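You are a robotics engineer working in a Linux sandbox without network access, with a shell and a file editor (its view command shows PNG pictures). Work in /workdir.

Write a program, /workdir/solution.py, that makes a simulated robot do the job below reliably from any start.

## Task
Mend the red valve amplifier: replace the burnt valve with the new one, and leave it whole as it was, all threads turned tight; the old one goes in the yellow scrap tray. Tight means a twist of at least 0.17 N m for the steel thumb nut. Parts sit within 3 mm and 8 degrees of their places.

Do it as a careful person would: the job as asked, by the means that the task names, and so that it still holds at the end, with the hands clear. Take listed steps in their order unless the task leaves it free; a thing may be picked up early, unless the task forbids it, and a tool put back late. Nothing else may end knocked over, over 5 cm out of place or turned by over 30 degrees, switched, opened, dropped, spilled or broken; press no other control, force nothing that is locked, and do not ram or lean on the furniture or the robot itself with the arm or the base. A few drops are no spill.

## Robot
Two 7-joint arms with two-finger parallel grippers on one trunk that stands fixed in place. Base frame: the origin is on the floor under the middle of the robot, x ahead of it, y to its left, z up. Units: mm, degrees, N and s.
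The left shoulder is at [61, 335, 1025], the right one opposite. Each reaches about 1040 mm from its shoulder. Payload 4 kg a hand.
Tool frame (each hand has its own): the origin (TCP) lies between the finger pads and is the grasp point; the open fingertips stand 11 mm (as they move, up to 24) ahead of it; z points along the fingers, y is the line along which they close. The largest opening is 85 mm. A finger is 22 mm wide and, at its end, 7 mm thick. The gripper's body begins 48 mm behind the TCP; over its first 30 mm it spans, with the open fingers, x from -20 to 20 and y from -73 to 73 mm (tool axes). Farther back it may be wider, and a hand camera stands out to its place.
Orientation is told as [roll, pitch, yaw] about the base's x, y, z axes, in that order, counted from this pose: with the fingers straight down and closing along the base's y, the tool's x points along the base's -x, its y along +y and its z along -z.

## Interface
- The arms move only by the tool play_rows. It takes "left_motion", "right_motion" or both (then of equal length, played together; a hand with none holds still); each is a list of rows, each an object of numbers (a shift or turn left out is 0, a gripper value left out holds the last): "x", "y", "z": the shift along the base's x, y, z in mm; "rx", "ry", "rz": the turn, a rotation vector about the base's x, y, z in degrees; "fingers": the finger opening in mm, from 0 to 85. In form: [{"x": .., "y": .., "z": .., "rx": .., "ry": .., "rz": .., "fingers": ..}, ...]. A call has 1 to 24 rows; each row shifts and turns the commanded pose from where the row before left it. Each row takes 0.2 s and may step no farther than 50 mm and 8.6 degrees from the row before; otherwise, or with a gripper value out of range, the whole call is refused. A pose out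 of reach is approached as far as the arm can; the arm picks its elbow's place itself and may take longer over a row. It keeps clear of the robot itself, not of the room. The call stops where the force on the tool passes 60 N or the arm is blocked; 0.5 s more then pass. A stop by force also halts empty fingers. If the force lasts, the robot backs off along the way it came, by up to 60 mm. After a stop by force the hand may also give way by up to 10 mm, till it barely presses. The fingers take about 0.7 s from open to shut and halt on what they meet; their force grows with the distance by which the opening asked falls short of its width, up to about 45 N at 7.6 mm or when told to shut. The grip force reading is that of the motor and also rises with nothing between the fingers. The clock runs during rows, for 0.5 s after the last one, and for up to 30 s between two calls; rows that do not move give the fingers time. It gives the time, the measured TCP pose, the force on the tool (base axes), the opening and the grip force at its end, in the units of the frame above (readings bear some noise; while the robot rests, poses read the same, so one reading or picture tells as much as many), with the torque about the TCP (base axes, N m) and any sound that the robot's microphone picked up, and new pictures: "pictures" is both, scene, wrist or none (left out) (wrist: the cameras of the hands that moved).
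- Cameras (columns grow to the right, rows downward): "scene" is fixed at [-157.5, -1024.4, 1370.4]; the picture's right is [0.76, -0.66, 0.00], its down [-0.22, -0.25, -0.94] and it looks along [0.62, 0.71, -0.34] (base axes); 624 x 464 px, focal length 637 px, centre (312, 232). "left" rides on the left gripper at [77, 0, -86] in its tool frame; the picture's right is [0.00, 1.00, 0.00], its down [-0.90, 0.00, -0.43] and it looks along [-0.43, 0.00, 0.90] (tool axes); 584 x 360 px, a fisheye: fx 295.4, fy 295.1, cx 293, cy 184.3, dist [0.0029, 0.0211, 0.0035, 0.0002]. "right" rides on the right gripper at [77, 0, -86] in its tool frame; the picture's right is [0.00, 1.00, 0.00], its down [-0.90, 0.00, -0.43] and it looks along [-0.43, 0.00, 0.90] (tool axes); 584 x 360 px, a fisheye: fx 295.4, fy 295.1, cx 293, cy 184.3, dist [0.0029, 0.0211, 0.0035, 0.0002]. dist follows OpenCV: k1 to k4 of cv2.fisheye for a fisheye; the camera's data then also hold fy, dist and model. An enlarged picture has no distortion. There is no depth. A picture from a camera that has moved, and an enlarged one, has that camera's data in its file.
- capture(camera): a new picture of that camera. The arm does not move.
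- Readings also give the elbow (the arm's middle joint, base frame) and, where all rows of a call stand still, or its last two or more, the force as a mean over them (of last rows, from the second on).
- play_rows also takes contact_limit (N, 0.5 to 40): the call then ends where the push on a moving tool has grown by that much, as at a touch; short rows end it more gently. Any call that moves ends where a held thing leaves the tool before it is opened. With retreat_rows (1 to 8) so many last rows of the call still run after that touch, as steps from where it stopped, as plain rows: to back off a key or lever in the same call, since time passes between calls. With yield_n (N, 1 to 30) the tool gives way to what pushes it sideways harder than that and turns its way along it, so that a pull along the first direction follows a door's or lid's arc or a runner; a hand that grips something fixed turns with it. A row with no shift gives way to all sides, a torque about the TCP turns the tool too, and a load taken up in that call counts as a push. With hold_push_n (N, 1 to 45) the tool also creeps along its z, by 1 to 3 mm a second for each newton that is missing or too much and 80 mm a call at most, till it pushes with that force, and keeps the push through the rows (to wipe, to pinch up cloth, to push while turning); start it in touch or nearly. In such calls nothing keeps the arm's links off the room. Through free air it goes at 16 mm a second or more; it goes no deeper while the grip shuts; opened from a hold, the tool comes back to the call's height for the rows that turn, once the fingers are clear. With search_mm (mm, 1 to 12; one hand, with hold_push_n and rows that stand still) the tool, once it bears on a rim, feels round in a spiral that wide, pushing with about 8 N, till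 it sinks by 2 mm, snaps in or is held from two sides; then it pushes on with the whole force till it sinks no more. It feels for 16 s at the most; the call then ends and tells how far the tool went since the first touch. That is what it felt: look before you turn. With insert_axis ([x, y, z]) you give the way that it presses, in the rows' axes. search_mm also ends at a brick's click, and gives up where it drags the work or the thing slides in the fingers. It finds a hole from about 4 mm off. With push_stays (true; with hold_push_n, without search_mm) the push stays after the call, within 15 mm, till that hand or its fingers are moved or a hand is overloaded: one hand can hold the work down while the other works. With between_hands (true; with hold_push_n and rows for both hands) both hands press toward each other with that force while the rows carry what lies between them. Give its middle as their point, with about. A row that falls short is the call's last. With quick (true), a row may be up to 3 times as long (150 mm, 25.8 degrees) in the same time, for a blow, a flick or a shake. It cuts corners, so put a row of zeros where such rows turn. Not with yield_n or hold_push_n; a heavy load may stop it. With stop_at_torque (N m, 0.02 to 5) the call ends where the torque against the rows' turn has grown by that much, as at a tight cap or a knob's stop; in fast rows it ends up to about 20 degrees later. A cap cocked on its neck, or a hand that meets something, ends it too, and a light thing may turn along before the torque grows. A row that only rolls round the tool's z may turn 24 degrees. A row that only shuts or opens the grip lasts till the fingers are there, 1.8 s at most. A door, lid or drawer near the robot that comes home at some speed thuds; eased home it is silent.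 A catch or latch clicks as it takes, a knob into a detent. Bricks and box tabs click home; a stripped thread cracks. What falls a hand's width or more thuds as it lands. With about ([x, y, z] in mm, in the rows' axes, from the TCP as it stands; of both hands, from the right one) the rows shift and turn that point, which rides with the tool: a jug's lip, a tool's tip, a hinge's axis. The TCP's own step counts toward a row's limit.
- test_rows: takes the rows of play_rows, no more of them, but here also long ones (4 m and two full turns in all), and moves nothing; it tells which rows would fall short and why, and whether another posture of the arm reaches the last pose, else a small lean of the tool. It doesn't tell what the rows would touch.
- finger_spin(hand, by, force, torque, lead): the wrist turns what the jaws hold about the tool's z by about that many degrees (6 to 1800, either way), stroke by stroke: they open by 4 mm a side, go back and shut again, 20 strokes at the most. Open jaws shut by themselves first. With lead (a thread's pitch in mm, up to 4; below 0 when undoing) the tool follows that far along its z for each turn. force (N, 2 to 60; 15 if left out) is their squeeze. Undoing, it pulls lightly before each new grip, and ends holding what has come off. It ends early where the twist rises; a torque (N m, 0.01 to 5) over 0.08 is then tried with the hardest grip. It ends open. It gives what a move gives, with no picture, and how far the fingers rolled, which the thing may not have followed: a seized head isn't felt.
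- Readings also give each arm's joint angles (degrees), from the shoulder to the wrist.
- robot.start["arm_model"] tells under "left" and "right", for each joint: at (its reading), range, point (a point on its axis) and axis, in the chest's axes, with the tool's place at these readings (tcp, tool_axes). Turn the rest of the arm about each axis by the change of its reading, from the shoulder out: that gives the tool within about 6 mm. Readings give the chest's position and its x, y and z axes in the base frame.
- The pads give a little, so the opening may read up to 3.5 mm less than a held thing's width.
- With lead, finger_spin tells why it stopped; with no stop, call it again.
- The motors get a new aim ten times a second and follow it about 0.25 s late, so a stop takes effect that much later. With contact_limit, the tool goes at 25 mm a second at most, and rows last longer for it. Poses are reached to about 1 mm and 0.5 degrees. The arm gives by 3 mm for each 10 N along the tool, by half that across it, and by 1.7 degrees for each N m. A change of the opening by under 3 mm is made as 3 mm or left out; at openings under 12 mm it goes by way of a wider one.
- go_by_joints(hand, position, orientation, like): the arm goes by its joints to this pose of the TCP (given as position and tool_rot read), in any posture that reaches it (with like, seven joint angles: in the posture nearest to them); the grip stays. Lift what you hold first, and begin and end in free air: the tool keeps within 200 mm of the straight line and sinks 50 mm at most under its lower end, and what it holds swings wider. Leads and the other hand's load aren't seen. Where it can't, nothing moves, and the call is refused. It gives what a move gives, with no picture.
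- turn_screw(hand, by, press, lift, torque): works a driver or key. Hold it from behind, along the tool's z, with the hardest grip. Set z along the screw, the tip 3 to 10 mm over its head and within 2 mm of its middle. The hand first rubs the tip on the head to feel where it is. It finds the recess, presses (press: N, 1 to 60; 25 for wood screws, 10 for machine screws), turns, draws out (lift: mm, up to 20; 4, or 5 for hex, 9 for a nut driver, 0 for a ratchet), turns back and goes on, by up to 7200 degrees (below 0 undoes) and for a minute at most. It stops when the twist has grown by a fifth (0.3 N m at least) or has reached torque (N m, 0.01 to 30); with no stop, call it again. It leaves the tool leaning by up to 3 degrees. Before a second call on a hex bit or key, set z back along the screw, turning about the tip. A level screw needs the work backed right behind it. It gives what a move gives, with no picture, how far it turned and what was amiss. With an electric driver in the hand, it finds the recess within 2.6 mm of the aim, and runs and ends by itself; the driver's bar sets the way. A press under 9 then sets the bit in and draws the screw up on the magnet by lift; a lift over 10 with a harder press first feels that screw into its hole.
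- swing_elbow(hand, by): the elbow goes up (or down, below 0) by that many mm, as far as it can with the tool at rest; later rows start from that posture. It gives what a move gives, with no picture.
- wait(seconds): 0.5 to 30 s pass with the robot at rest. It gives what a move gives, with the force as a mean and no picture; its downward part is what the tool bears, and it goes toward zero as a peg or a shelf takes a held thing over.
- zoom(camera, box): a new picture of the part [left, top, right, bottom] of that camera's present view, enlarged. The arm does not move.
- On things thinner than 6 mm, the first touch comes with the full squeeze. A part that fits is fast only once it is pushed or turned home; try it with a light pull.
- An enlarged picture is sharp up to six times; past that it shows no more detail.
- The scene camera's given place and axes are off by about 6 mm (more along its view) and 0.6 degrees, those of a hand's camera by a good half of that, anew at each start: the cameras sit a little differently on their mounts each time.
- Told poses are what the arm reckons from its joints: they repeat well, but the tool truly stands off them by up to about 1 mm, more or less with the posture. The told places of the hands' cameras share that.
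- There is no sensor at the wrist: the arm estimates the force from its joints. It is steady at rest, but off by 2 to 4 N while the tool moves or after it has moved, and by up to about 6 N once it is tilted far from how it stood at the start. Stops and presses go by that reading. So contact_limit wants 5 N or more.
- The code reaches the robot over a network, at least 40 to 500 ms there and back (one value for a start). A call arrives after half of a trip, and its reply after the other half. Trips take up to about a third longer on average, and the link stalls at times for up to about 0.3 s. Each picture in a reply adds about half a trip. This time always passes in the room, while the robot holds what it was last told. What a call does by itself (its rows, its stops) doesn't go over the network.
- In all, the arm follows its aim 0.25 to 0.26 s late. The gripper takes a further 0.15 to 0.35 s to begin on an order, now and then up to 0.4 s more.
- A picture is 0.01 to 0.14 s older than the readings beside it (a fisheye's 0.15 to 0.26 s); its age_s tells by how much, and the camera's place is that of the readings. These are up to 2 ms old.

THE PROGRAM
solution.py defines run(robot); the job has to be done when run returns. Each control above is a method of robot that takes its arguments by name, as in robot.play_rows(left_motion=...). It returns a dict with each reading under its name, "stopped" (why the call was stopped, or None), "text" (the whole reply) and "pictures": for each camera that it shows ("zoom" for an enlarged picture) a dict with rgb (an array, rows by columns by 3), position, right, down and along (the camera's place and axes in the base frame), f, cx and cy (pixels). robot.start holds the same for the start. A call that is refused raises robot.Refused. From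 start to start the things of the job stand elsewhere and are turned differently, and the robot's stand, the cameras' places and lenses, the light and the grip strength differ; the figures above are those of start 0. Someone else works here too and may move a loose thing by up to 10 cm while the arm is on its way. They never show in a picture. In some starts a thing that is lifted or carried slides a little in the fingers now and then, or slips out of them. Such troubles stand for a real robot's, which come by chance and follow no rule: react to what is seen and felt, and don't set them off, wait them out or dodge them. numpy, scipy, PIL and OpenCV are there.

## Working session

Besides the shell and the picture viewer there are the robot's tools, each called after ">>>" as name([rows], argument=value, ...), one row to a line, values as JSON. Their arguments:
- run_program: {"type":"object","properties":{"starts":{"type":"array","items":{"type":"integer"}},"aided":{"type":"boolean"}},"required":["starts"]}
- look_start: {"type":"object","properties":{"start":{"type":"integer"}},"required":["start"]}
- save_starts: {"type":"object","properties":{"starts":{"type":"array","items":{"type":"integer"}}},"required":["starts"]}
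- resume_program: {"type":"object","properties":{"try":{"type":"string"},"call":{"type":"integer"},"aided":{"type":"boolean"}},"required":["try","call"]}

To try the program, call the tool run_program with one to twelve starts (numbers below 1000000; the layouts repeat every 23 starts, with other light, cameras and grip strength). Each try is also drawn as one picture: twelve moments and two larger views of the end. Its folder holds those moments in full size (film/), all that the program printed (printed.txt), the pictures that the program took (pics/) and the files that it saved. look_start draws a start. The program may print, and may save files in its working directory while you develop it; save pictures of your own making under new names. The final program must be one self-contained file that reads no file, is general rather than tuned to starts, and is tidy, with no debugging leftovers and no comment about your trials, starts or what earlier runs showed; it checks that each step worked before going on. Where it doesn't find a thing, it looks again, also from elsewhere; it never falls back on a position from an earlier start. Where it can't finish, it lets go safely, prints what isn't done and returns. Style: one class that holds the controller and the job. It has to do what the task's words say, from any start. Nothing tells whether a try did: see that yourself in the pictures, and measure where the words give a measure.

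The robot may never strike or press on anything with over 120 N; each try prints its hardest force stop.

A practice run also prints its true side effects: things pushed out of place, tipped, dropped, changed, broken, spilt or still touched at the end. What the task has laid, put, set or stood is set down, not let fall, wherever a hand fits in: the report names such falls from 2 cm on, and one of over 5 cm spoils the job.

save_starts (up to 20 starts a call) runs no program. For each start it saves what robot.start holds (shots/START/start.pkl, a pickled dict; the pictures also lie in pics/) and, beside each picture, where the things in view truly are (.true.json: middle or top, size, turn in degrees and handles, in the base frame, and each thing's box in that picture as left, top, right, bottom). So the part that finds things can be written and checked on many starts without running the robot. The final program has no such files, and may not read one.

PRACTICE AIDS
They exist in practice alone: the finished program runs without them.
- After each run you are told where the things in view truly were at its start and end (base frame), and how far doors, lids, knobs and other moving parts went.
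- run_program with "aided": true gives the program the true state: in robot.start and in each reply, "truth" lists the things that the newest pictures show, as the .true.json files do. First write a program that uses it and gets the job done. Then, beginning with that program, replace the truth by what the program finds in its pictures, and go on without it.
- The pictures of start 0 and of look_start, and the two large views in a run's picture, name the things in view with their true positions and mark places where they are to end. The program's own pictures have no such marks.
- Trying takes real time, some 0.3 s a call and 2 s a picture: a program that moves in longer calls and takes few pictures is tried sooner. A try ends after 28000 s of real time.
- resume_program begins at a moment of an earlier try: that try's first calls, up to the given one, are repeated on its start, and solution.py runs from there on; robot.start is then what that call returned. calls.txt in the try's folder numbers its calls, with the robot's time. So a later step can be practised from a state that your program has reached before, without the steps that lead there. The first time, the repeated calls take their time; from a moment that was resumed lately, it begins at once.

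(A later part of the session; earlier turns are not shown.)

```bash
cd /workdir && ls && ls dev src && wc -l src/* && cat build.sh && cat src/p0_head* src/p1_geometry* src/p2_parts*
```

```text
__pycache__
build.sh
dev
dv.py
mont.py
pics
runs
shots
solution.py
src
start0
sv.py
tools_layout.py
v.py
dev:
base.py
bench.py
calib.py
collect.py
dropper.py
dry.py
e1.py
e10.py
e11.py
e2.py
e3.py
e4.py
e5.py
e6.py
e7.py
e8.py
e9.py
edit.py
extra.py
extra_drops.py.off
final_037.py
fit.py
flip.py
hooks.py
insp.py
maps.py
maps2.py
nb2.py
nutbench.py
off.py
pre.py

src:
p0_head.py
p1_geometry.py
p2_parts.py
p3_vision.py
p4_job.py
   27 src/p0_head.py
  107 src/p1_geometry.py
   79 src/p2_parts.py
  297 src/p3_vision.py
  898 src/p4_job.py
 1408 total
#!/bin/bash
# build.sh            -> final ; build.sh dev [LAST] [RESUME]
cd /workdir
cat src/p0_head.py src/p1_geometry.py src/p2_parts.py src/p3_vision.py src/p4_job.py > solution.py
if [ "$1" = dev ]; then cat dev/hooks.py >> solution.py; echo "LAST = ${2:-None}" >> solution.py; if [ -n "$3" ]; then echo "RESUME = '/workdir/runs/$3.pkl'" >> solution.py; else echo "RESUME = None" >> solution.py; fi; [ -f dev/extra.py ] && cat dev/extra.py >> solution.py; fi
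python -m py_compile solution.py && wc -l solution.py
"""Mends the valve amplifier.

The thumb nuts and the guard come off and are parked on the table, the burnt valve is laid in the
scrap tray, the new one is pushed into the socket, and guard and nuts go back on. Things are found
by laying the edges of their shapes onto the pictures of the hands' cameras. Units: mm, degrees, N.
"""
from collections import namedtuple
from types import SimpleNamespace

import cv2
import numpy as np
from numpy.linalg import inv, norm
from scipy import ndimage
from scipy.spatial.transform import Rotation

HANDS = ('right', 'left')
DOWN = np.diag([-1., 1., -1.])
ROW_KEYS = ('x', 'y', 'z', 'rx', 'ry', 'rz')
ROW_TURN = 7.5
UPPER_ARM, FOREARM, WRIST, STRETCH = 421, 314.5, 309.5, 728
JOINT_SIGNS = {'left': (-1, 1, 1, 1, 1, 1, 1), 'right': (1, 1, -1, 1, -1, 1, -1)}
MOUNT_DOUBT = (4, 4, 7, .4, .4, .4)
MOUNT_GUESSES = (0, -9, 9)
POSE_DOUBT = (.5, .5, .5, .1, .1, .1)
SEEN, AGREED, SURE = .5, .65, .68
NEARBY, ROUND_ABOUT = 25, 130

# ---------------------------------------------------------------- geometry
# A pose is a 4 x 4 matrix; the helpers also take stacks of poses.

def frame(rotation=np.eye(3), position=(0, 0, 0)):
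    rotation, position = np.asarray(rotation, float), np.asarray(position, float)
    pose = np.zeros(np.broadcast_shapes(rotation.shape[:-2], position.shape[:-1]) + (4, 4))
    pose[..., :3, :3], pose[..., :3, 3], pose[..., 3, 3] = rotation, position, 1
    return pose


def shift(x=0, y=0, z=0):
    return frame(position=np.stack(np.broadcast_arrays(x, y, z), -1))


def turn(axis, degrees):
    """A turn about 'x', 'y' or 'z'."""
    angle = np.radians(degrees)
    pose = frame(position=np.zeros(np.shape(angle) + (3,)))
    i, j = {'x': (1, 2), 'y': (2, 0), 'z': (0, 1)}[axis]
    pose[..., i, i] = pose[..., j, j] = np.cos(angle)
    pose[..., j, i], pose[..., i, j] = np.sin(angle), -np.sin(angle)
    return pose


def nudge(six):
    """A small motion: three shifts in mm and a rotation vector in degrees."""
    return frame(Rotation.from_rotvec(six[3:], degrees=True).as_matrix(), six[:3])


def place(pose, points):
    return np.asarray(points, float) @ np.swapaxes(pose[..., :3, :3], -1, -2) + (
        pose[..., :3, 3] if pose.ndim == 2 else pose[..., None, :3, 3])


def where(pose):
    return pose[..., :3, 3]


def between(a, b):
    """The shift and the rotation vector, in base axes, that lead from a to b."""
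    rotation = Rotation.from_matrix(b[:3, :3] @ a[:3, :3].T)
    return np.r_[where(b) - where(a), rotation.as_rotvec(degrees=True)]


def heading(vector):
    return np.degrees(np.arctan2(vector[..., 1], vector[..., 0]))


def tilt(pose):
    """How far the z axis of a pose is from upright."""
    return np.degrees(np.arccos(np.clip(pose[..., 2, 2], -1, 1)))


def wrapped(degrees):
    return (degrees + 180) % 360 - 180


def pointing(azimuth, lean, roll):
    """The tool leaning out of straight down toward an azimuth; roll 180 has the camera on top."""
    return turn('z', azimuth) @ turn('y', -np.asarray(lean)) @ frame(DOWN) @ turn('z', roll)


def combinations(*ranges):
    return [values.ravel() for values in np.meshgrid(*ranges, indexing='ij')]


def sweep(a, b, step, extra_roll=0):
    """Poses from a to b: the tool's z swings the shortest way while the tool rolls about it."""
    swing = Rotation.align_vectors([b[:3, 2]], [a[:3, 2]])[0]
    rest = (swing.as_matrix() @ a[:3, :3]).T @ b[:3, :3]
    roll = heading(rest[:, 0])
    roll -= 360 * extra_roll * (1 if roll > 0 else -1)
    angle = np.hypot(np.degrees(swing.magnitude()), roll)
    count = int(np.ceil(max(norm(where(b) - where(a)) / step, angle / ROW_TURN, 1)))
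    part = np.arange(1, count + 1) / count
    rotation = Rotation.from_rotvec(np.outer(part, swing.as_rotvec())).as_matrix() @ a[:3, :3]
    return frame(rotation, where(a) + np.outer(part, where(b) - where(a))) @ turn('z', part * roll)


def as_rows(start, poses):
    steps = [between(a, b) for a, b in zip([start, *poses[:-1]], poses)]
    return [dict(zip(ROW_KEYS, map(float, step))) for step in steps]


def posture(hand, shoulder, poses, swivel):
    """Joint angles for tool poses, with the elbow swung outward from the top by swivel degrees.

    Also gives the line from the shoulder to the wrist."""
    side = 1 if hand == 'left' else -1
    span = where(poses) - WRIST * poses[..., :3, 2] - shoulder
    stretch = norm(span, axis=-1, keepdims=True)
    along = span / stretch
    outward = np.cross([0, 0, 1], along)
    outward /= norm(outward, axis=-1, keepdims=True)
    upward = np.cross(along, outward)
    ahead = np.clip((UPPER_ARM ** 2 - FOREARM ** 2 + stretch ** 2) / (2 * stretch), -UPPER_ARM, UPPER_ARM - 1)
    swivel = np.radians(swivel)
    upper = ahead * along + np.sqrt(UPPER_ARM ** 2 - ahead ** 2) * (
        np.cos(swivel) * upward + side * np.sin(swivel) * outward)
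    link, angles = frame(), []
    for direction in upper, span - upper, poses[..., :3, 2]:
        local = np.einsum('...ji,...j->...i', link[..., :3, :3], direction)
        bend = np.degrees(np.arctan2(norm(local[..., :2], axis=-1), local[..., 2]))
        link = link @ turn('z', heading(local)) @ turn('y', bend)
        angles += [heading(local), bend]
    angles.append(heading(np.einsum('...ji,...j->...i', link[..., :3, :3], poses[..., :3, 0])) + 180)
    return wrapped(np.stack(angles, -1) * JOINT_SIGNS[hand]), span


# ---------------------------------------------------------------- the parts
# A solid stands upright in its thing's frame. It has a middle, half widths, and a rounding of its
# corners and of its top; it shows the edges of its top, foot and sides that 'tfs' names.
Solid = namedtuple('Solid', 'x y a b foot top shows corner dome', defaults=('', 0, 0))
# A kind of thing has stances in which it may be found on a level surface, each with the height at
# which its outline then lies, rests in which it may be put down, grips (tool poses in its frame),
# and spins that leave it the same.
Kind = namedtuple('Kind', 'solids middle size stances rests grips spins width lift', defaults=(None,) * 5)
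# An aim names the poses to which a thing may go, the hands and grips that may take it there, and each goal's worth.
Aim = namedtuple('Aim', 'goals hands grips worth', defaults=(0,))


def cylinder(x, y, radius, foot, top, shows='', dome=0):
    return Solid(x, y, radius, radius, foot, top, shows, radius, dome)


def moved(solids, pose):
    x, y, z = where(pose)
    return [part._replace(x=part.x + x, y=part.y + y, foot=part.foot + z, top=part.top + z) for part in solids]


def headings(step, span=360):
    return turn('z', np.arange(0, span, step))


def lying(radius, balance, step):
    return shift(z=radius) @ headings(step) @ turn('y', 90) @ shift(z=-balance)


def upended(height, step):
    return shift(z=height) @ headings(step) @ turn('x', 180)


def grips(heights, depth, leans, azimuths=(0,)):
    """Tool poses that have a point of the thing's axis between the pads, depth ahead of the tool's origin."""
    height, lean, azimuth, roll = combinations(heights, leans, azimuths, (0, 180))
    return shift(z=height) @ pointing(azimuth, lean, roll) @ shift(z=-depth)


TABLE_HEIGHT, CHASSIS_HEIGHT, TRAY_FLOOR = 750, 46, 4
STUD_X, STUD_HEIGHT, FLANGE = 126, 14, 3
SOCKET, IN_HOLDER = shift(46, 0, 1.5), shift(z=14)
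ON_STUD = np.concatenate([shift(z=z) @ headings(20) @ turn('y', 35) for z in (4, 7, 10)])
THREAD, STROKE, TIGHT = 5, 68, .25

CHASSIS = Solid(0, 35.6, 159, 84.1, -CHASSIS_HEIGHT, -2, 't')
AMPLIFIER = Kind(
    [CHASSIS, Solid(-10, -54, 95, 9, -36, -10), cylinder(-8, 88, 12, 0, 52),
     Solid(75, 90.3, 43.4, 12.5, 0, 50.8, 't'), Solid(75, 90, 33, 23, 0, 44),
     Solid(-85, 90.3, 35.3, 12.5, 0, 42.9, 't'), Solid(-85, 90, 27, 23, 0, 37),
     cylinder(-STUD_X, 0, 2.5, 0, STUD_HEIGHT), cylinder(STUD_X, 0, 2.5, 0, STUD_HEIGHT),
     cylinder(-20, 0, 11.5, 0, 62), cylinder(-60, 0, 11.5, 0, 62),
     cylinder(46, 0, 17, 0, 11.6, 't'), cylinder(46, 0, 9.5, 0, 11.6, 't')],
    (0, 35, 0), 200, [(shift(z=CHASSIS_HEIGHT) @ headings(4), CHASSIS_HEIGHT)])
GUARD = Kind(
    [Solid(0, 0, 87.5, 27.6, 0, 86.5, 'ts'), Solid(0, 0, 141.8, 18.2, 0, 1.2, 't')],
    (0, 0, 50), 145, [(headings(5, 180), 88)], headings(15),
    grips([66], 4, range(-45, 46, 15)), headings(360), 56, 100)
NUT = Kind(
    [cylinder(0, 0, 12.5, 6, 15.8, 'tfs'), cylinder(0, 0, 6.5, 0, 6, 'f'), cylinder(0, 0, 2.8, 0, 15.8, 'tf')],
    (0, 0, 8), 20, [(headings(360), 16), (shift(z=5) @ headings(15) @ turn('y', 50), 15),
                    (lying(12, 11, 6), 12), (upended(16, 360), 10)],
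    np.r_[headings(30), lying(13, 11, 30), upended(16, 30)],
    np.r_[grips([8], 18, [0]), grips([11], 19, (30, 45, 60, 90)), grips([1.5], 15, [120]), grips([0], 13, [135]),
          grips([11], 20.5, [180])], headings(15), 24, 50)
VALVE = Kind(
    [cylinder(0, 0, 15.8, 11.6, 28.6, 'tfs'), cylinder(0, 0, 14.9, 28.6, 79.8, 'ts', 14.9),
     cylinder(0, 0, 8.9, 0, 11.6, 's')],
    (0, 0, 39.5), 45, [(lying(15.5, 39.5, 6), 15.5), (headings(360), 28)], lying(15.5, 39.5, 18),
    grips((45, 52), 16, range(0, 91, 15)), headings(15), 30, 60)
HOLDER = Kind(
    [Solid(0, 0, 27.6, 27.6, 0, 24, 't')],
    (0, 0, 20), 45, [(headings(8, 90), 25)], None, grips([18], 12, (-20, 0, 20), (0, 90)), headings(360), 55, 40)
TRAY = Kind(
    [Solid(0, 0, 62, 72, 0, TRAY_FLOOR)] + [Solid(x, 0, 1.3, 66, 0, 30, 't') for x in (-61.2, 61.2)]
    + [Solid(0, y, 56, 1.3, 0, 30, 't') for y in (-71.2, 71.2)],
    (0, 0, 20), 100, [(headings(5, 180), 30)])
```

```bash
cd /workdir && cat src/p3_vision*
```

```text
# ---------------------------------------------------------------- shapes

def distance(solids, points):
    """The signed distance from points to the nearest of the solids, all in one frame."""
    nearest = np.full(points.shape[:-1], np.inf, np.float32)
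    x, y, z = np.moveaxis(points.astype(np.float32), -1, 0)
    for part in solids:
        across, along = abs(x - part.x) - (part.a - part.corner), abs(y - part.y) - (part.b - part.corner)
        wall = np.hypot(across.clip(0), along.clip(0)) + np.maximum(across, along).clip(None, 0)
        wall = wall - part.corner + part.dome
        end = np.maximum(part.foot - z, z - part.top + part.dome)
        gap = np.hypot(wall.clip(0), end.clip(0)) + np.maximum(wall, end).clip(None, 0) - part.dome
        nearest = np.minimum(nearest, gap)
    return nearest


def edges(part, eye):
    """The rims and the outline of a solid as seen from an eye, as pairs of end points."""
    arc = np.linspace(0, 90, 8 if part.corner else 1) + np.arange(0, 360, 90)[:, None]
    signs = np.array([[1, 1], [-1, 1], [-1, -1], [1, -1]])[:, None]
    ring = signs * [part.a - part.corner, part.b - part.corner] + [part.x, part.y]
    ring = (ring + part.corner * np.stack([np.cos(np.radians(arc)), np.sin(np.radians(arc))], -1)).reshape(-1, 2)
    ring = ring[norm(np.roll(ring, -1, 0) - ring, axis=1) > .01]
    side = np.roll(ring, -1, 0) - ring
    facing = ((eye[:2] - ring) * side[:, ::-1] * [1, -1]).sum(1) > 0
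    upright = (facing != np.roll(facing, 1)) | (part.corner == 0)
    foot, top = (np.c_[ring, np.full(len(ring), z)] for z in (part.foot, part.top - part.dome))
    loops = [foot, top]
    if part.dome:
        centre = np.array([part.x, part.y, part.top - part.dome])
        near = part.dome / norm(eye - centre)
        toward = Rotation.align_vectors([eye - centre], [[0, 0, 1]])[0]
        circle = turn('z', np.arange(0, 360, 12))[:, :3, 0] * np.sqrt(1 - near ** 2) + [0, 0, near]
        loops[1] = centre + part.dome * toward.apply(circle)
    lines = {'t': np.stack([loops[1], np.roll(loops[1], -1, 0)], 1),
             'f': np.stack([loops[0], np.roll(loops[0], -1, 0)], 1),
             's': np.stack([foot[upright], top[upright]], 1)}
    return np.concatenate([lines[kind] for kind in part.shows])


def samples(solids, eye, count):
    """Points along the edges of each solid that the solids do not hide, and the edges' directions."""
    found = []
    for lines in filter(len, (edges(part, eye) for part in solids if part.shows)):
        length = norm(lines[:, 1] - lines[:, 0], axis=1)
        ends = np.cumsum(length)
        marks = np.arange(.5, ends[-1], np.clip(ends[-1] / count, 1, norm(eye) / 50))
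        index = np.searchsorted(ends, marks)
        directions = (lines[index, 1] - lines[index, 0]) / length[index, None]
        found.append(np.c_[lines[index, 1] - directions * (ends[index] - marks)[:, None], directions])
    points, directions = np.hsplit(np.concatenate(found), 2)
    shown = ~hidden(solids, points, eye) & (distance(solids, points) > -.3)
    return points[shown], directions[shown]


def hidden(solids, points, eye):
    rays = eye - points
    rays /= norm(rays, axis=1, keepdims=True)
    steps = np.r_[1, 2, 3.5, 5:30:3, 32:130:7]
    return (distance(solids, points[:, None] + rays[:, None] * steps[:, None]) < -.35).any(1)


def body_points(solids):
    """Points that fill the solids."""
    found = []
    for part in solids:
        limits = (part.x - part.a, part.x + part.a), (part.y - part.b, part.y + part.b), (part.foot, part.top)
        points = np.transpose(combinations(*(np.linspace(a, b, int((b - a) / 22) + 3) for a, b in limits)))
        found.append(points[distance([part], points) < .1])
    return np.concatenate(found)


def hand_spheres(width):
    """The gripper with its camera and the wrist as spheres in the tool frame: x, y, z, radius."""
    half, tip = width / 2, fingertip(width)
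    side = [(x, half + 3.75, tip - back, 3.75) for x in (-7.5, 0, 7.5) for back in (3.5, 10, 17)]
    side += [(x, half + y, tip, 0) for x in (-11, 11) for y in (.5, 7)]
    side += [(x, half + y, tip - back, r) for x in (-5, 5) for y, back, r in ((7, 26, 7), (9, 38, 9))]
    side += [(x, y, z, 12) for x in (-7, 7) for y, z in
             ((half + 20, tip - 52), (half / 2 + 38, -48), (55, -68), (25, -48), (35, -68))]
    side += [(60, 30, -150, 26)]
    middle = [(0, 0, -68, 20), (0, 0, -100, 42), (0, 0, -130, 46), (0, 0, -160, 52), (0, 0, -200, 50),
              (0, 0, -250, 55), (0, 0, -WRIST, 62), (82, 0, -96, 26), (60, 0, -150, 26), (55, 0, -118, 18),
              (-42, 0, -92, 16), (-42, 0, -115, 16)]
    return np.concatenate([side, np.multiply(side, [1, -1, 1, 1]), middle])


def fingertip(width):
    """How far the fingertips stand ahead of the tool's origin."""
    return np.sqrt(57.5 ** 2 - (width / 2 - 5.5) ** 2) - 33


# ---------------------------------------------------------------- pictures

def pixels(lens, points):
    """Where points, given in the camera's frame, show in its picture."""
    x, y, z = np.moveaxis(points, -1, 0)
    if lens.get('dist') is None:
        scale = 1 / np.maximum(z, 1)
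    else:
        off_axis = np.hypot(x, y) + 1e-6
        angle = np.arctan2(off_axis, z)
        scale = angle * np.polyval([*lens['dist'][::-1], 1], angle ** 2) / off_axis
    return np.stack([lens['cx'] + lens['f'] * x * scale, lens['cy'] + lens.get('fy', lens['f']) * y * scale], -1)


def lookup(image, uv):
    """The image's values at any array of pixel places; 0 outside of it."""
    flat = uv.reshape(-1, 2).astype(np.float32) - .5
    grid = np.resize(flat, (len(flat) // 2048 + 1, 2048, 2))
    values = cv2.remap(image, grid, None, cv2.INTER_LINEAR)
    return values.reshape(-1, image.shape[2])[:len(flat)].reshape(uv.shape[:-1] + image.shape[2:])


def inside(view, uv, border):
    return ((uv > border) & (uv < np.array(view.image.shape[1::-1]) - border)).all(-1)


def edge_field(image):
    """The direction of the edges as a double angle, about 1 long on clear ones."""
    smooth = np.log(cv2.GaussianBlur(image, (0, 0), 1.2) + 12)
    gx, gy = (cv2.Sobel(smooth, -1, *order) / 8 for order in ((1, 0), (0, 1)))
    field = np.dstack([(gx ** 2 - gy ** 2).sum(2), 2 * (gx * gy).sum(2)])
    return field / (norm(field, axis=2, keepdims=True) + .04 ** 2)


def edge_offsets(image, uv, normals, reach):
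    """How far along its normal each point lies from the likeliest edge, and how clear that edge is."""
    span = int(np.clip(reach * 1.5, 3, 60))
    steps = np.arange(-span - 2., span + 3)
    lines = uv[:, None] + steps[:, None] * normals[:, None]
    left, right = (lookup(image, lines + side * normals[:, None, ::-1] * [1, -1]) for side in (-1.2, 1.2))
    profile = (left + right) / 2
    slope = norm(profile[:, 2:] - profile[:, :-2], axis=2) / 2
    askew = norm(left - right, axis=2)[:, 2:-2] / 2.4
    before, peak, after = slope[:, :-2], slope[:, 1:-1], slope[:, 2:]
    contrast = (peak - 1.5 * askew).clip(0) / (norm(profile[:, 2:-2], axis=2) + 40)
    clear = contrast ** 2 / (contrast ** 2 + .015 ** 2) * (peak >= before) * (peak > after)
    offsets = steps[2:-2] + (after - before) / np.maximum(4 * peak - 2 * before - 2 * after, 1e-3) * (clear > 0)
    best = np.argmax(clear * contrast ** .25 * np.exp(-(offsets / reach) ** 2), 1)
    return offsets[np.arange(len(uv)), best], clear[np.arange(len(uv)), best]


def camera_pose(picture):
    return frame(np.c_[picture['right'], picture['down'], picture['along']], picture['position'])


def as_view(picture, mount, spheres):
    """A picture made ready for measuring, with a mask of what the robot's own spheres leave free."""
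    pose = camera_pose(picture) @ mount
    free = np.ones(picture['rgb'].shape[:2] + (1,), np.float32)
    centres = place(inv(pose), spheres[:, :3])
    for centre, radius in zip(centres, spheres[:, 3] + 3):
        if centre[2] > radius + 15:
            toward = Rotation.align_vectors([centre], [[0, 0, 1]])[0]
            rim = centre + toward.apply(turn('z', np.arange(0, 360, 30))[:, :3, 0]) * radius
            cv2.fillConvexPoly(free, pixels(picture, rim).clip(-5000, 5000).astype(np.int32), 0)
    return SimpleNamespace(lens=picture, pose=pose, free=free, fields={}, image=picture['rgb'].astype(np.float32))


def remounted(view, mount):
    return SimpleNamespace(**{**vars(view), 'pose': view.pose @ mount})


def image_of(view, points):
    return pixels(view.lens, place(inv(view.pose), points))


def sight(view, solids, pose, others):
    """A view with the edge points of solids that it shows and the edges' directions, in the base frame."""
    eye = where(view.pose)
    points, directions = samples(solids, place(inv(pose), eye), 100)
    points, directions = place(pose, points), directions @ pose[:3, :3].T
    uv = image_of(view, points)
    crosswise = norm(np.cross(points - eye, directions), axis=1) > .3 * norm(points - eye, axis=1)
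    shown = inside(view, uv, 8) & (lookup(view.free, uv)[:, 0] > .9) & crosswise
    for other in others:
        local = inv(other.pose)
        shown &= ~hidden(other.kind.solids, place(local, points), place(local, eye))
    return view, points[shown], directions[shown]


def normals_in_picture(tangents):
    return tangents[..., ::-1] * [1, -1] / (norm(tangents, axis=-1, keepdims=True) + 1e-9)


def agreement(view, uv, normals, blur):
    """How well the picture's edges run across the normals, for each row of pixel places."""
    if blur not in view.fields:
        view.fields[blur] = cv2.GaussianBlur(edge_field(view.image) * view.free, (0, 0), blur)
    x, y = normals.T
    return lookup(view.fields[blur], uv).reshape(len(uv), -1) @ np.c_[x * x - y * y, 2 * x * y].ravel()


def align(sights, about, doubt, search, mount_doubt):
    """Lay edge points onto the edges in their pictures, from up to search mm off.

    The points move together, about a frame and by about the doubt of each of its six freedoms; each
    view may move a little, and all of them with their camera on its mount. Gives the points' motion,
    the camera's motion, and for each view the share of its points that then lie on an edge."""
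    doubts = np.array([doubt, mount_doubt] + [POSE_DOUBT] * len(sights), float)
    guess = np.zeros(doubts.shape)

    def project(view, points, values):
        return pixels(view.lens, place(inv(view.pose @ nudge(values[6:])) @ about @ nudge(values[:6]) @ inv(about), points))

    for stage, reach in enumerate([search, 3, 3, 2, 1.5, 1, 1]):
        table = []
        for number, (view, points, directions) in enumerate(sights):
            shares = np.zeros((2, len(doubts)))
            shares[0, 0] = shares[1, 1] = shares[1, 2 + number] = 1
            values = (shares @ (guess * doubts)).ravel()
            uv = project(view, points, values)
            normals = normals_in_picture(project(view, points + directions, values) - uv)
            scale = view.lens['f'] / norm(where(about) - where(view.pose))
            window = max(scale * (reach if stage else 3), 1.5)
            if stage:
                offsets, clear = edge_offsets(view.image, uv, normals, window)
            else:
                blur = max(1, round(scale))
                shifts = np.transpose(combinations(*[np.arange(-reach * scale, reach * scale, blur)] * 2))
                best = np.argmax(agreement(view, uv + shifts[:, None], normals, blur))
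                offsets, clear = normals @ shifts[best], np.ones(len(uv))
            slopes = [((project(view, points, values + .01 * unit) - uv) * normals).sum(1) / .01 for unit in np.eye(12)]
            slopes = np.einsum('kin,kp,pi->npi', np.reshape(slopes, (2, 6, -1)), shares, doubts)
            table.append(np.c_[slopes.reshape(len(uv), -1) / window, offsets / window, clear, 0 * clear + number])
        table = np.concatenate(table)
        slopes, (offsets, clear, number) = table[:, :-3], table[:, -3:].T
        step = np.zeros(guess.size)
        for width in (1, .7, .5, .35, .25) if stage else (10,):
            weighted = slopes.T * clear / (1 + ((offsets - slopes @ step) / width) ** 2) ** 2
            step = np.linalg.solve(weighted @ slopes + np.eye(guess.size), weighted @ offsets - guess.ravel())
        guess += step.reshape(-1, 6)
    motions = list(map(nudge, guess * doubts))
    hits = clear * (abs(offsets - slopes @ step) < .7)
    support = [hits[number == k].mean() for k in range(len(sights))]
    return about @ motions[0] @ inv(about), motions[1], np.array(support)


def chart(centre, radius, height, cell):
    """A square grid of points on a level plane."""
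    steps = np.arange(-radius, radius + cell, cell)
    return np.dstack(np.broadcast_arrays(centre[0] + steps, centre[1] + steps[:, None], height))


def from_above(view, grid):
    """A view redrawn on a grid, and where it shows that grid."""
    uv = image_of(view, grid)
    return lookup(view.image, uv), lookup(view.free, uv)[..., 0] * inside(view, uv, 5)


def tints(view, grid):
    """For a grid: where a view shows it, its brightness, and the logarithms of red to green and green to blue."""
    picture, shown = from_above(view, grid)
    red, green, blue = np.moveaxis(np.log(picture + 5), 2, 0)
    return shown > .9, picture.max(2), red - green, green - blue


def table_top(bare, seen):
    """The largest patch of a mask, less what juts out over its long straight edges, such as glare on the floor."""
    labels, _ = ndimage.label(ndimage.binary_opening(ndimage.median_filter(bare, 3), iterations=2))
    top = labels == np.bincount(labels[labels > 0]).argmax()
    filled = ndimage.binary_fill_holes(top)
    rim = filled & ndimage.binary_dilation(ndimage.binary_erosion(seen, iterations=2) & ~filled, iterations=2)
    rows, columns = np.indices(top.shape)
    while (lines := cv2.HoughLines(rim.astype(np.uint8), 2, np.pi / 720, 110)) is not None:
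        offset, angle = lines[0, 0]
        across = columns * np.cos(angle) + rows * np.sin(angle) - offset
        rim &= abs(across) > 6
        for beyond in across > 2, across < -2:
            if (filled & beyond).sum() < filled.sum() / 7:
                top &= ~beyond
    return top


def seek(kind, stances, height, views, centre, radius):
    """The poses near a centre at which a kind's outline at some height fits the views best."""
    cell, half = max(kind.size / 35, 1), min(kind.size, 35) + 5
    grid = chart(centre, radius + half * cell, height, cell)
    pictures, shown = zip(*(from_above(view, grid) for view in views))
    field = sum(edge_field(picture) * part[..., None] for picture, part in zip(pictures, shown))
    field = cv2.GaussianBlur(field / np.maximum(sum(shown), 1)[..., None], (0, 0), 1)
    scores = []
    for stance in stances:
        points, directions = samples(kind.solids, place(inv(stance), [0, 0, 5000]), 300)
        points, (x, y, _) = place(stance, points), stance[:3, :3] @ directions.T
        level = abs(points[:, 2] - height) < 10
        template = np.zeros((2 * half + 1, 2 * half + 1, 2), np.float32)
        columns, rows = np.round(points[level, :2] / cell + half).astype(int).T
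        template[rows, columns] = np.c_[y * y - x * x, -2 * x * y][level]
        scores.append(cv2.matchTemplate(field, template, cv2.TM_CCORR) / (norm(template, axis=2).sum() + 1))
    scores = np.array(scores)
    peaks = np.argwhere(scores == ndimage.maximum_filter(scores, (5, 9, 9), mode='wrap'))
    peaks = peaks[np.argsort(-scores[tuple(peaks.T)])[:40]]
    return [shift(*grid[row + half, column + half, :2]) @ stances[k] for k, row, column in peaks]
```

```bash
cd /workdir && sed -n 1,420p src/p4_job*
```

```text
def middle(thing):
    return place(thing.pose, thing.kind.middle)


class Repair:
    """Moves the arms, keeps track of the things on the table, and does the job step by step.

    A step that goes wrong raises RuntimeError, and is then begun again from how things stand."""

    def __init__(self, robot):
        self.robot = robot
        self.state = dict(robot.start)
        self.heard, self.attempt, self.dice = '', 0, np.random.default_rng(0)
        self.shoulders = {hand: np.add(self.state['arm_model'][hand]['point'][1], self.state['chest position'])
                          for hand in HANDS}
        self.lenses = {hand: robot.start['pictures'][hand] for hand in HANDS}
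        self.cameras = {hand: inv(self.tool(hand)) @ camera_pose(self.lenses[hand]) for hand in HANDS}
        self.mounts = {hand: frame() for hand in HANDS}
        self.doubts = {hand: MOUNT_DOUBT for hand in HANDS}
        self.offsets = {hand: frame() for hand in HANDS}
        self.hands, self.hand, self.held, self.grip = HANDS, None, None, None
        self.table, self.ground, self.margins, self.outline = TABLE_HEIGHT, None, None, None
        self.things, self.cloths = [], []
        self.amplifier = self.add('amplifier', AMPLIFIER, frame(), True)
        self.guard = self.add('guard', GUARD, frame(), True)
        self.nuts = [self.add(f'{side} thumb nut', NUT, shift(x, 0, FLANGE), True)
                     for side, x in (('right', STUD_X), ('left', -STUD_X))]
        self.burnt = self.add('burnt valve', VALVE, SOCKET, True)
        self.new = self.add('new valve', VALVE, SOCKET)
        self.holder = self.add('valve holder', HOLDER)
        self.tray = self.add('scrap tray', TRAY)

    def add(self, name, kind, seat=None, seated=False):
        thing = SimpleNamespace(name=name, kind=kind, seat=seat, seated=seated, pose=None,
                                hand=None, origin=None, doubted=np.inf, moved=np.zeros(3), strokes=0)
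        self.things.append(thing)
        return thing

    def others(self, *but):
        return [thing for thing in self.things if thing.pose is not None and not any(thing is one for one in but)]

    # ------------------------------------------------------------ reach and room

    def tool(self, hand):
        rotation = Rotation.from_euler('xyz', self.state[hand + '_tool_rot'], degrees=True)
        return frame(rotation.as_matrix() @ DOWN, self.state[hand + '_position'])

    def whim(self, like):
        """Chance amounts that vary the choice among poses once a step has failed twice."""
        return self.dice.random(np.shape(like)) * max(self.attempt - 1, 0) / 2

    def reach(self, hands, points):
        return np.min([norm(points - self.shoulders[hand], axis=-1) for hand in hands], 0)

    def nearest_hand(self, point):
        return min(self.hands, key=lambda hand: norm(point - self.shoulders[hand]))

    def ease(self, hand, poses):
        """How far the arm stays from its limits at tool poses; below 0 where it does not reach."""
        margins = []
        for swivel in 5, 40:
            joints, span = posture(hand, self.shoulders[hand], poses, swivel)
            stretch, level = norm(span, axis=-1), norm(span[..., :2], axis=-1)
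            twist, bend, roll = np.moveaxis(joints[..., 4:], -1, 0)
            margins += [STRETCH - stretch, stretch - 330, level - 140, 140 - abs(twist),
                        3 * (112 - bend), 3 * (bend - 12), 168 - abs(roll)]
        return np.min(margins, 0)

    def within_reach(self, hand, poses):
        """The poses, drawn toward the shoulder as far as the arm's length asks."""
        span = where(poses) - WRIST * poses[..., :3, 2] - self.shoulders[hand]
        level = norm(span[..., :2], axis=-1)
        excess = np.maximum(0, level - np.sqrt(np.maximum(STRETCH ** 2 - span[..., 2] ** 2, 1)))
        return frame(position=-span * [1, 1, 0] * (excess / level)[..., None]) @ poses

    def gap(self, points, things):
        gaps = [distance(thing.kind.solids, place(inv(thing.pose), points)) for thing in things]
        return np.min(gaps + [np.full(points.shape[:-1], 1000.)], 0)

    def room(self, poses, spheres, slack=0):
        """How far spheres that ride with the tool stay from all else; the table counts as slack farther."""
        centres = place(poses, spheres[:, :3])
        obstacles = self.others(self.held) + (self.cloths if self.attempt < 4 else [])
        gaps = np.minimum(self.gap(centres, obstacles), centres[..., 2] - self.table + slack)
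        return (gaps - spheres[:, 3]).min(-1)

    def load(self, hand):
        """The hand and what it holds as spheres in the tool's frame."""
        spheres = hand_spheres(self.state[hand + '_width'])
        if self.held is None:
            return spheres
        points = place(inv(self.grip), body_points(self.held.kind.solids))
        return np.r_[spheres, np.c_[points, np.zeros(len(points))]]

    def merit(self, hand, poses, kind):
        """How well the open hand can come down to each of the tool poses; -inf where it cannot."""
        ease = np.minimum(self.ease(hand, poses), self.ease(hand, shift(z=kind.lift) @ poses) + 5)
        room = np.where(ease > -5, 8., 0)
        for height in 0, 12, 30:
            open_ = room > 1
            if open_.any():
                room[open_] = np.minimum(room[open_], self.room(
                    shift(z=height) @ poses[open_], hand_spheres(kind.width + 12), 4))
        return np.where(room > 1, np.minimum(ease, 30) / 30 + room / 4 + tilt(poses) / 120 + self.whim(room), -np.inf)

    # ------------------------------------------------------------ moving

    def call(self, control, **arguments):
        reply = getattr(self.robot, control)(**arguments)
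        self.state.update(reply)
        self.heard += str(reply.get('heard', ''))
        if self.held is not None:
            thing = self.held
            thing.pose = self.tool(self.hand) @ inv(self.grip)
            if self.state[self.hand + '_width'] < thing.kind.width * .55:
                self.held = None
                if norm((middle(thing) - place(thing.origin, thing.kind.middle))[:2]) < 20:
                    thing.pose = thing.origin
                else:
                    thing.pose = shift(z=self.surface(middle(thing)) + 15 - middle(thing)[2]) @ thing.pose
                raise RuntimeError(f'the {thing.name} slipped out of the fingers')
        return reply

    def play(self, rows, **options):
        """Play rows with the hand in use; gives the reason of a stop."""
        for first in range(0, len(rows), 24):
            stopped = self.call('play_rows', **{self.hand + '_motion': rows[first:first + 24]}, **options)['stopped']
            if stopped:
                return stopped

    def here(self):
        return self.tool(self.hand)

    def fingers(self, opening):
        self.play([{'fingers': float(opening)}, {}])

    def glide(self, goal, step=30, **options):
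        return self.play(as_rows(self.here(), sweep(self.here(), goal, step)) + [{}], **options)

    def settle(self, goal):
        for _ in range(3):
            error = between(self.here(), goal)
            if norm(error[:3]) < .6 and norm(error[3:]) < .4:
                break
            self.glide(goal)

    def descend(self, goal, step):
        """Go down to a goal or to a touch; a stop that proves to be no touch is passed."""
        for _ in range(4):
            height = self.here()[2, 3]
            if not self.glide(goal, step, contact_limit=7) or height - self.here()[2, 3] < 1.5:
                break
        return self.here()[2, 3] - goal[2, 3]

    def rise(self, height, step=20):
        self.glide(self.within_reach(self.hand, shift(z=height) @ self.here()), step)

    def use(self, hand):
        """Make a hand the one in use, with the other one out of the way."""
        if self.hand not in (None, hand):
            self.travel(self.rest(self.hand))
        self.hand = hand

    def rest(self, hand):
        x, y, _ = self.shoulders[hand]
        return shift(x + 480, y * 1.4, self.table + 270) @ pointing(np.sign(y) * 15, 20, 180)

    def jump(self, goal):
        """Go to a pose by the joints, into the arm's easiest posture; tells whether there was a way."""
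        like = posture(self.hand, self.shoulders[self.hand], goal, 20)[0]
        angles = Rotation.from_matrix(goal[:3, :3] @ DOWN).as_euler('xyz', degrees=True)
        try:
            self.call('go_by_joints', hand=self.hand, position=where(goal).tolist(), orientation=angles.tolist(),
                      like=like.tolist())
        except self.robot.Refused:
            return False
        return True

    def route(self, goal, level, extra_roll):
        """The legs of a way up to a level, across and down to a goal."""
        start = self.here()
        corners = [start] + [shift(z=max(0, level - pose[2, 3])) @ pose for pose in (start, goal)] + [goal]
        legs = [sweep(a, b, 35, extra_roll * (number == 1)) for number, (a, b) in enumerate(zip(corners, corners[1:]))]
        return [self.within_reach(self.hand, leg) for leg in legs]

    def way(self, goal):
        """Rows that lead to a pose by the lowest way that is clear, or None where the arm cannot follow them."""
        spheres, start = self.load(self.hand), self.here()
        ends = np.minimum(self.room(np.array([start, goal]), spheres), 8) - 3
        for extra_roll in 0, 1:
            for level in np.arange(min(start[2, 3], goal[2, 3]), self.table + 400, 20):
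                legs = self.route(goal, level, extra_roll)
                needs = ends[0], 32 if self.held is self.guard else 16, ends[1]
                if all(self.room(leg, spheres).min() > need for leg, need in zip(legs, needs)):
                    break
            poses = np.concatenate(legs)
            trial = as_rows(start, poses[::-(len(poses) // 24 + 1)][::-1])
            if 'short' not in self.robot.test_rows(**{self.hand + '_motion': trial})['text']:
                return [row for begin, leg in zip([start, legs[0][-1], legs[1][-1]], legs)
                        for row in as_rows(begin, leg) + [{}]] + [{}]

    def contorted(self):
        """Whether the wrist has bent over backward, or the shoulder is wound up; an empty arm unwinds early."""
        angles = self.state[self.hand + '_joint angles']
        winding = abs(angles[0]), abs(angles[2])
        return angles[5] < 0 or max(winding) > 155 or (self.held is None and sum(winding) > 200)

    def travel(self, goal):
        """Go to a pose along a clear way, or else high over everything by the joints."""
        rows = self.way(goal)
        stopped = rows and self.play(rows)
        if not stopped and (not rows or self.contorted()):
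            up, across, _ = self.route(goal, self.table + 290, 0)
            self.glide(up[-1])
            above = self.jump(across[-1]) or rows or self.jump(self.rest(self.hand)) and self.jump(across[-1])
            stopped = self.glide(goal) if above else self.play(self.way(goal) or [])
        if stopped or norm(where(self.here()) - where(goal)) > 15:
            raise RuntimeError(f'the {self.hand} hand did not get there: {stopped}')

    # ------------------------------------------------------------ looking

    def picture(self, target=None, span=None):
        """A view from the hand in use: the whole one, or one enlarged to a span round a target."""
        hand, tool = self.hand, self.here()
        if span is None:
            picture = self.call('capture', camera=hand)['pictures'][hand]
        else:
            lens, point = self.lenses[hand], place(inv(tool @ self.cameras[hand]), target)
            size = np.array(lens['rgb'].shape[1::-1])
            half = min(lens['f'] * np.arctan(span / norm(point)), size[1] / 2 - 2)
            centre = np.clip(pixels(lens, point), half + 1, size - half - 1)
            picture = self.call('zoom', camera=hand, box=[*(centre - half).tolist(), *(centre + half).tolist()])
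            picture = picture['pictures']['zoom']
        spheres = hand_spheres(self.state[hand + '_width'])
        view = as_view(picture, self.mounts[hand], np.c_[place(tool, spheres[:, :3]), spheres[:, 3]])
        view.pose = self.offsets[hand] @ view.pose
        return view

    def look(self, hand, target, span, side=0, roll=0, whole=False):
        """A view of a target from one side, with the hand leaning so that its shadow falls short."""
        hand = self.hand if self.held else hand
        self.use(hand)
        if not self.held and self.state[hand + '_width'] < 80:
            self.fingers(85)
        azimuth, lean, back = combinations(range(-90, 91, 15), range(5, 71, 5), range(0, 161, 40))
        poses = shift(*target) @ pointing(heading(target - self.shoulders[hand]) + azimuth, lean, 180 + roll)
        poses = poses @ shift(z=-back - np.clip(1.5 * span, 150, 300))
        cost = abs(azimuth - side) / 30 + abs(lean - 35) / 10 + back / 50 + 2 * self.whim(lean)
        cost += 100 * (self.ease(hand, poses) < 5)
        for index in np.argsort(cost)[:80]:
            if cost[index] < 100 and self.room(poses[index], self.load(hand)) > 25:
                self.travel(poses[index])
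                return self.picture(target, None if whole else span)
        raise RuntimeError(f'the {hand} hand cannot look there')

    def looks(self, hand, target, span):
        return [self.look(hand, target, span, side, side) for side in (-30, 30)]

    def base(self, point):
        """The thing on which another one would come to rest from a point; None on the bare table."""
        for thing in self.guard, self.amplifier, self.tray:
            if thing.pose is not None:
                x, y, z = place(inv(thing.pose), point)
                floor = thing.kind.solids[0]
                if abs(x - floor.x) < floor.a and abs(y - floor.y) < floor.b and z > floor.top:
                    return thing

    def surface(self, point):
        base = self.base(point)
        return base.pose[2, 3] + max(base.kind.solids[0].top, 0) if base else self.table

    def assembly(self, thing):
        """The things that go with a thing, and the kind that they make together."""
        if thing is not self.amplifier:
            return [thing], thing.kind
        parts = [part for part in self.things if part.seated]
        return parts, AMPLIFIER._replace(solids=[solid for part in parts for solid in moved(part.kind.solids, part.seat)])

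    def fitted(self, kind, pose, views, others, doubt=(8, 8, .5, 0, 0, 8), about=None):
        """How well the views bear out a pose, and that pose laid onto them."""
        for search in max(kind.size / 16, 5 if about is None else 12), 1:
            sights = [sight(view, kind.solids, pose, others) for view in views]
            if min(len(points) for _, points, _ in sights) < 25:
                return 0, pose
            centre = shift(*np.concatenate([points for _, points, _ in sights]).mean(0))
            motion, _, support = align(sights, centre if about is None else about, doubt, search, self.doubts[self.hand])
            pose = motion @ pose
            if support.mean() < .2:
                break
        return support.mean(), pose

    def spot(self, thing, views, centre, radius):
        """Find a thing near a centre in views; tells whether it is there."""
        parts, kind = self.assembly(thing)
        others = self.others(*parts)
        fits = [(0, None) if thing.pose is None else self.fitted(kind, thing.pose, views, others)]
        if thing.origin is not None and self.base(middle(thing)) is self.amplifier:
            fits += [self.fitted(kind, shift(z=z) @ thing.pose, views, others, (8, 8, 2, 3, 3, 8)) for z in (-7, 7, 14)]
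            if kind is NUT:
                hooked = self.amplifier.pose @ thing.seat @ ON_STUD
                fits += [self.fitted(kind, pose, views, others, (4, 4, 4, 10, 10, 10)) for pose in hooked]
        if max(support for support, _ in fits) < SURE:
            surfaces = {self.table}
            if thing.pose is not None and kind.grips is not None:
                surfaces |= {self.surface(point) for point in chart(centre, radius, self.table + 200, 25).reshape(-1, 3)}
            fits += [fit for surface in surfaces for fit in self.finds(kind, surface, views, others, centre, radius)]
        support, pose = max(fits, key=lambda fit: fit[0])
        if support < (SURE if kind is NUT and radius <= NEARBY else SEEN):
            return False
        if thing is self.guard and pose[:3, 0] @ thing.pose[:3, 0] < 0:
            pose = pose @ turn('z', 180)
        for part in parts:
            part.pose = pose @ part.seat if thing is self.amplifier else pose
        return True

    def finds(self, kind, surface, views, others, centre, radius):
        """The likeliest poses of a kind on a surface with their support; the best are tried at more headings."""
        def tried(poses, angles):
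            for pose in poses:
                pivot = shift(*place(pose, kind.middle))
                for guess in pivot @ turn('z', angles) @ inv(pivot) @ pose:
                    support, found = self.fitted(kind, guess, views, others)
                    yield support * self.plausible(kind, found, surface, others), found

        for stances, height in kind.stances:
            poses = seek(kind, shift(z=surface) @ stances, surface + height, views, centre, radius)
            poses = [pose for pose in poses if self.plausible(kind, pose, surface, others)][:12]
            fits = sorted(tried(poses, [0, 180]), key=lambda fit: -fit[0])
            yield from fits
            if kind is NUT and len(stances) > 1:
                yield from tried([pose for support, pose in fits[:3] if support > .35], np.arange(20, 360, 20))

    def plausible(self, kind, pose, surface, others):
        """Whether a thing could rest at a pose: on the table, on that surface, and within nothing else."""
        centre = place(pose, kind.middle)
        if self.outline is not None and cv2.pointPolygonTest(self.outline, centre[:2].tolist(), True) < 10:
            return False
        if kind.grips is not None and abs(self.surface(centre) - surface) > 2:
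            return False
        if any(other.kind is kind and norm(middle(other) - centre) < 15 for other in others):
            return False
        return self.gap(place(pose, body_points(kind.solids)), others).min() > -4

    def scan(self, thing, hand, centre, radius, focus=None):
        """Look for a thing from two sides; the new valve is sought together with its holder."""
        hand = hand or self.nearest_hand(centre)
        if focus is not None:
            return self.spot(thing, self.looks(hand, place(thing.pose, focus), 110), middle(thing), radius)
        if thing is not self.new:
            return self.spot(thing, self.looks(hand, centre, radius + thing.kind.size), centre, radius)
        views = self.looks(hand, centre, max(radius + VALVE.size, 100))
        last, self.new.pose = self.new.pose, None
        if norm(middle(self.holder) - centre) < radius + 65:
            self.spot(self.holder, views, centre, max(radius, 90))
        support, pose = self.fitted(VALVE, self.holder.pose @ IN_HOLDER, views, self.others())
        self.new.pose = pose if support > SEEN else last
        return self.spot(self.new, views, centre, radius)

    def locate(self, thing, hand=None, focus=None, hint=None):
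        """Find a thing afresh: where it was, then round about, and at last all over the table."""
        last = thing.pose
        if last is not None:
            hint = middle(thing)
            if self.scan(thing, hand, hint, NEARBY, focus):
                return
        areas = chart(hint, 600, self.table + 20, 200).reshape(-1, 3)
        areas = [area for area in sorted(areas, key=lambda area: norm(area - hint)) if self.worth_a_look(area)]
        for area in [hint] + areas:
            if self.scan(thing, None, area, ROUND_ABOUT) and self.scan(thing, hand, middle(thing), NEARBY, focus):
                return
            thing.pose = last
        raise RuntimeError(f'the {thing.name} is nowhere to be seen')

    def worth_a_look(self, point):
        near = self.reach(self.hands, point) < 950 and point[0] > 250
        return near and (self.margins is None or self.margin(chart(point, 80, 0, 40)).max() > 15)

    def check(self, thing, target):
        """Make sure, from where the hand is, that a thing has not been moved; one doubt at a place is enough."""
        parts, kind = self.assembly(thing)
        view = self.picture(target, min(kind.size + 20, 130))
        support, pose = self.fitted(kind, thing.pose, [view], self.others(*parts))
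        drift = norm(place(pose, kind.middle) - middle(thing))
        if (support < .35 or drift > 6) and norm(thing.doubted - middle(thing)) > 5:
            thing.doubted = middle(thing)
            raise RuntimeError(f'the {thing.name} seems to have been moved')

    def inspect(self):
        """Tells whether the held thing has sunk or swung in the fingers, and if so notes how it sits now."""
        thing, tool = self.held, self.here()
        view, fits = self.picture(middle(thing), thing.kind.size + 20), []
        view.pose = inv(self.offsets[self.hand]) @ view.pose
        pads = shift(*place(tool, [0, 0, 14])) @ turn('z', heading(tool[:3, 1]) - 90)
        for sink, angle in zip(*combinations(range(0, thing.kind.lift // 3, 6), (0, -8, 8, -16, 16))):
            guess = pads @ shift(z=-sink) @ turn('y', angle) @ inv(pads) @ thing.pose
            support, pose = self.fitted(thing.kind, guess, [view], [], (1, 1, 3, .3, 1.5, .3), pads)
            ahead, _, sink, _, angle, _ = between(frame(), inv(pads) @ pose @ inv(thing.pose) @ pads)
            fits.append((support - norm([3 * ahead, sink, 2 * angle]) / 150, norm([ahead, sink, angle]), pose))
        support, change, pose = max(fits, key=lambda fit: fit[0])
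        if support < .4 or change < 5:
            return False
        thing.pose, self.grip = pose, inv(pose) @ tool
        return True

    # ------------------------------------------------------------ getting to know the table

    def survey(self):
        grid = chart((650, 0), 900, self.table + CHASSIS_HEIGHT, 10)
        redness = 0
        for picture in self.robot.start['pictures'].values():
            shown, bright, red, yellow = tints(as_view(picture, frame(), np.zeros((0, 4))), grid)
            redness += ndimage.gaussian_filter(1. * (shown & (bright > 50) & (red > .55) & (red > 2 * yellow)), 15)
        hint = grid[np.unravel_index(np.argmax(redness), redness.shape)]
        self.hands = [hand for hand in HANDS if self.reach([hand], hint) < self.reach(HANDS, hint) + 250]
        self.make_ready()
        self.locate(self.amplifier, hint=hint)
        views = []
        for hand in sorted(self.hands, key=lambda hand: hand != self.hand):
```

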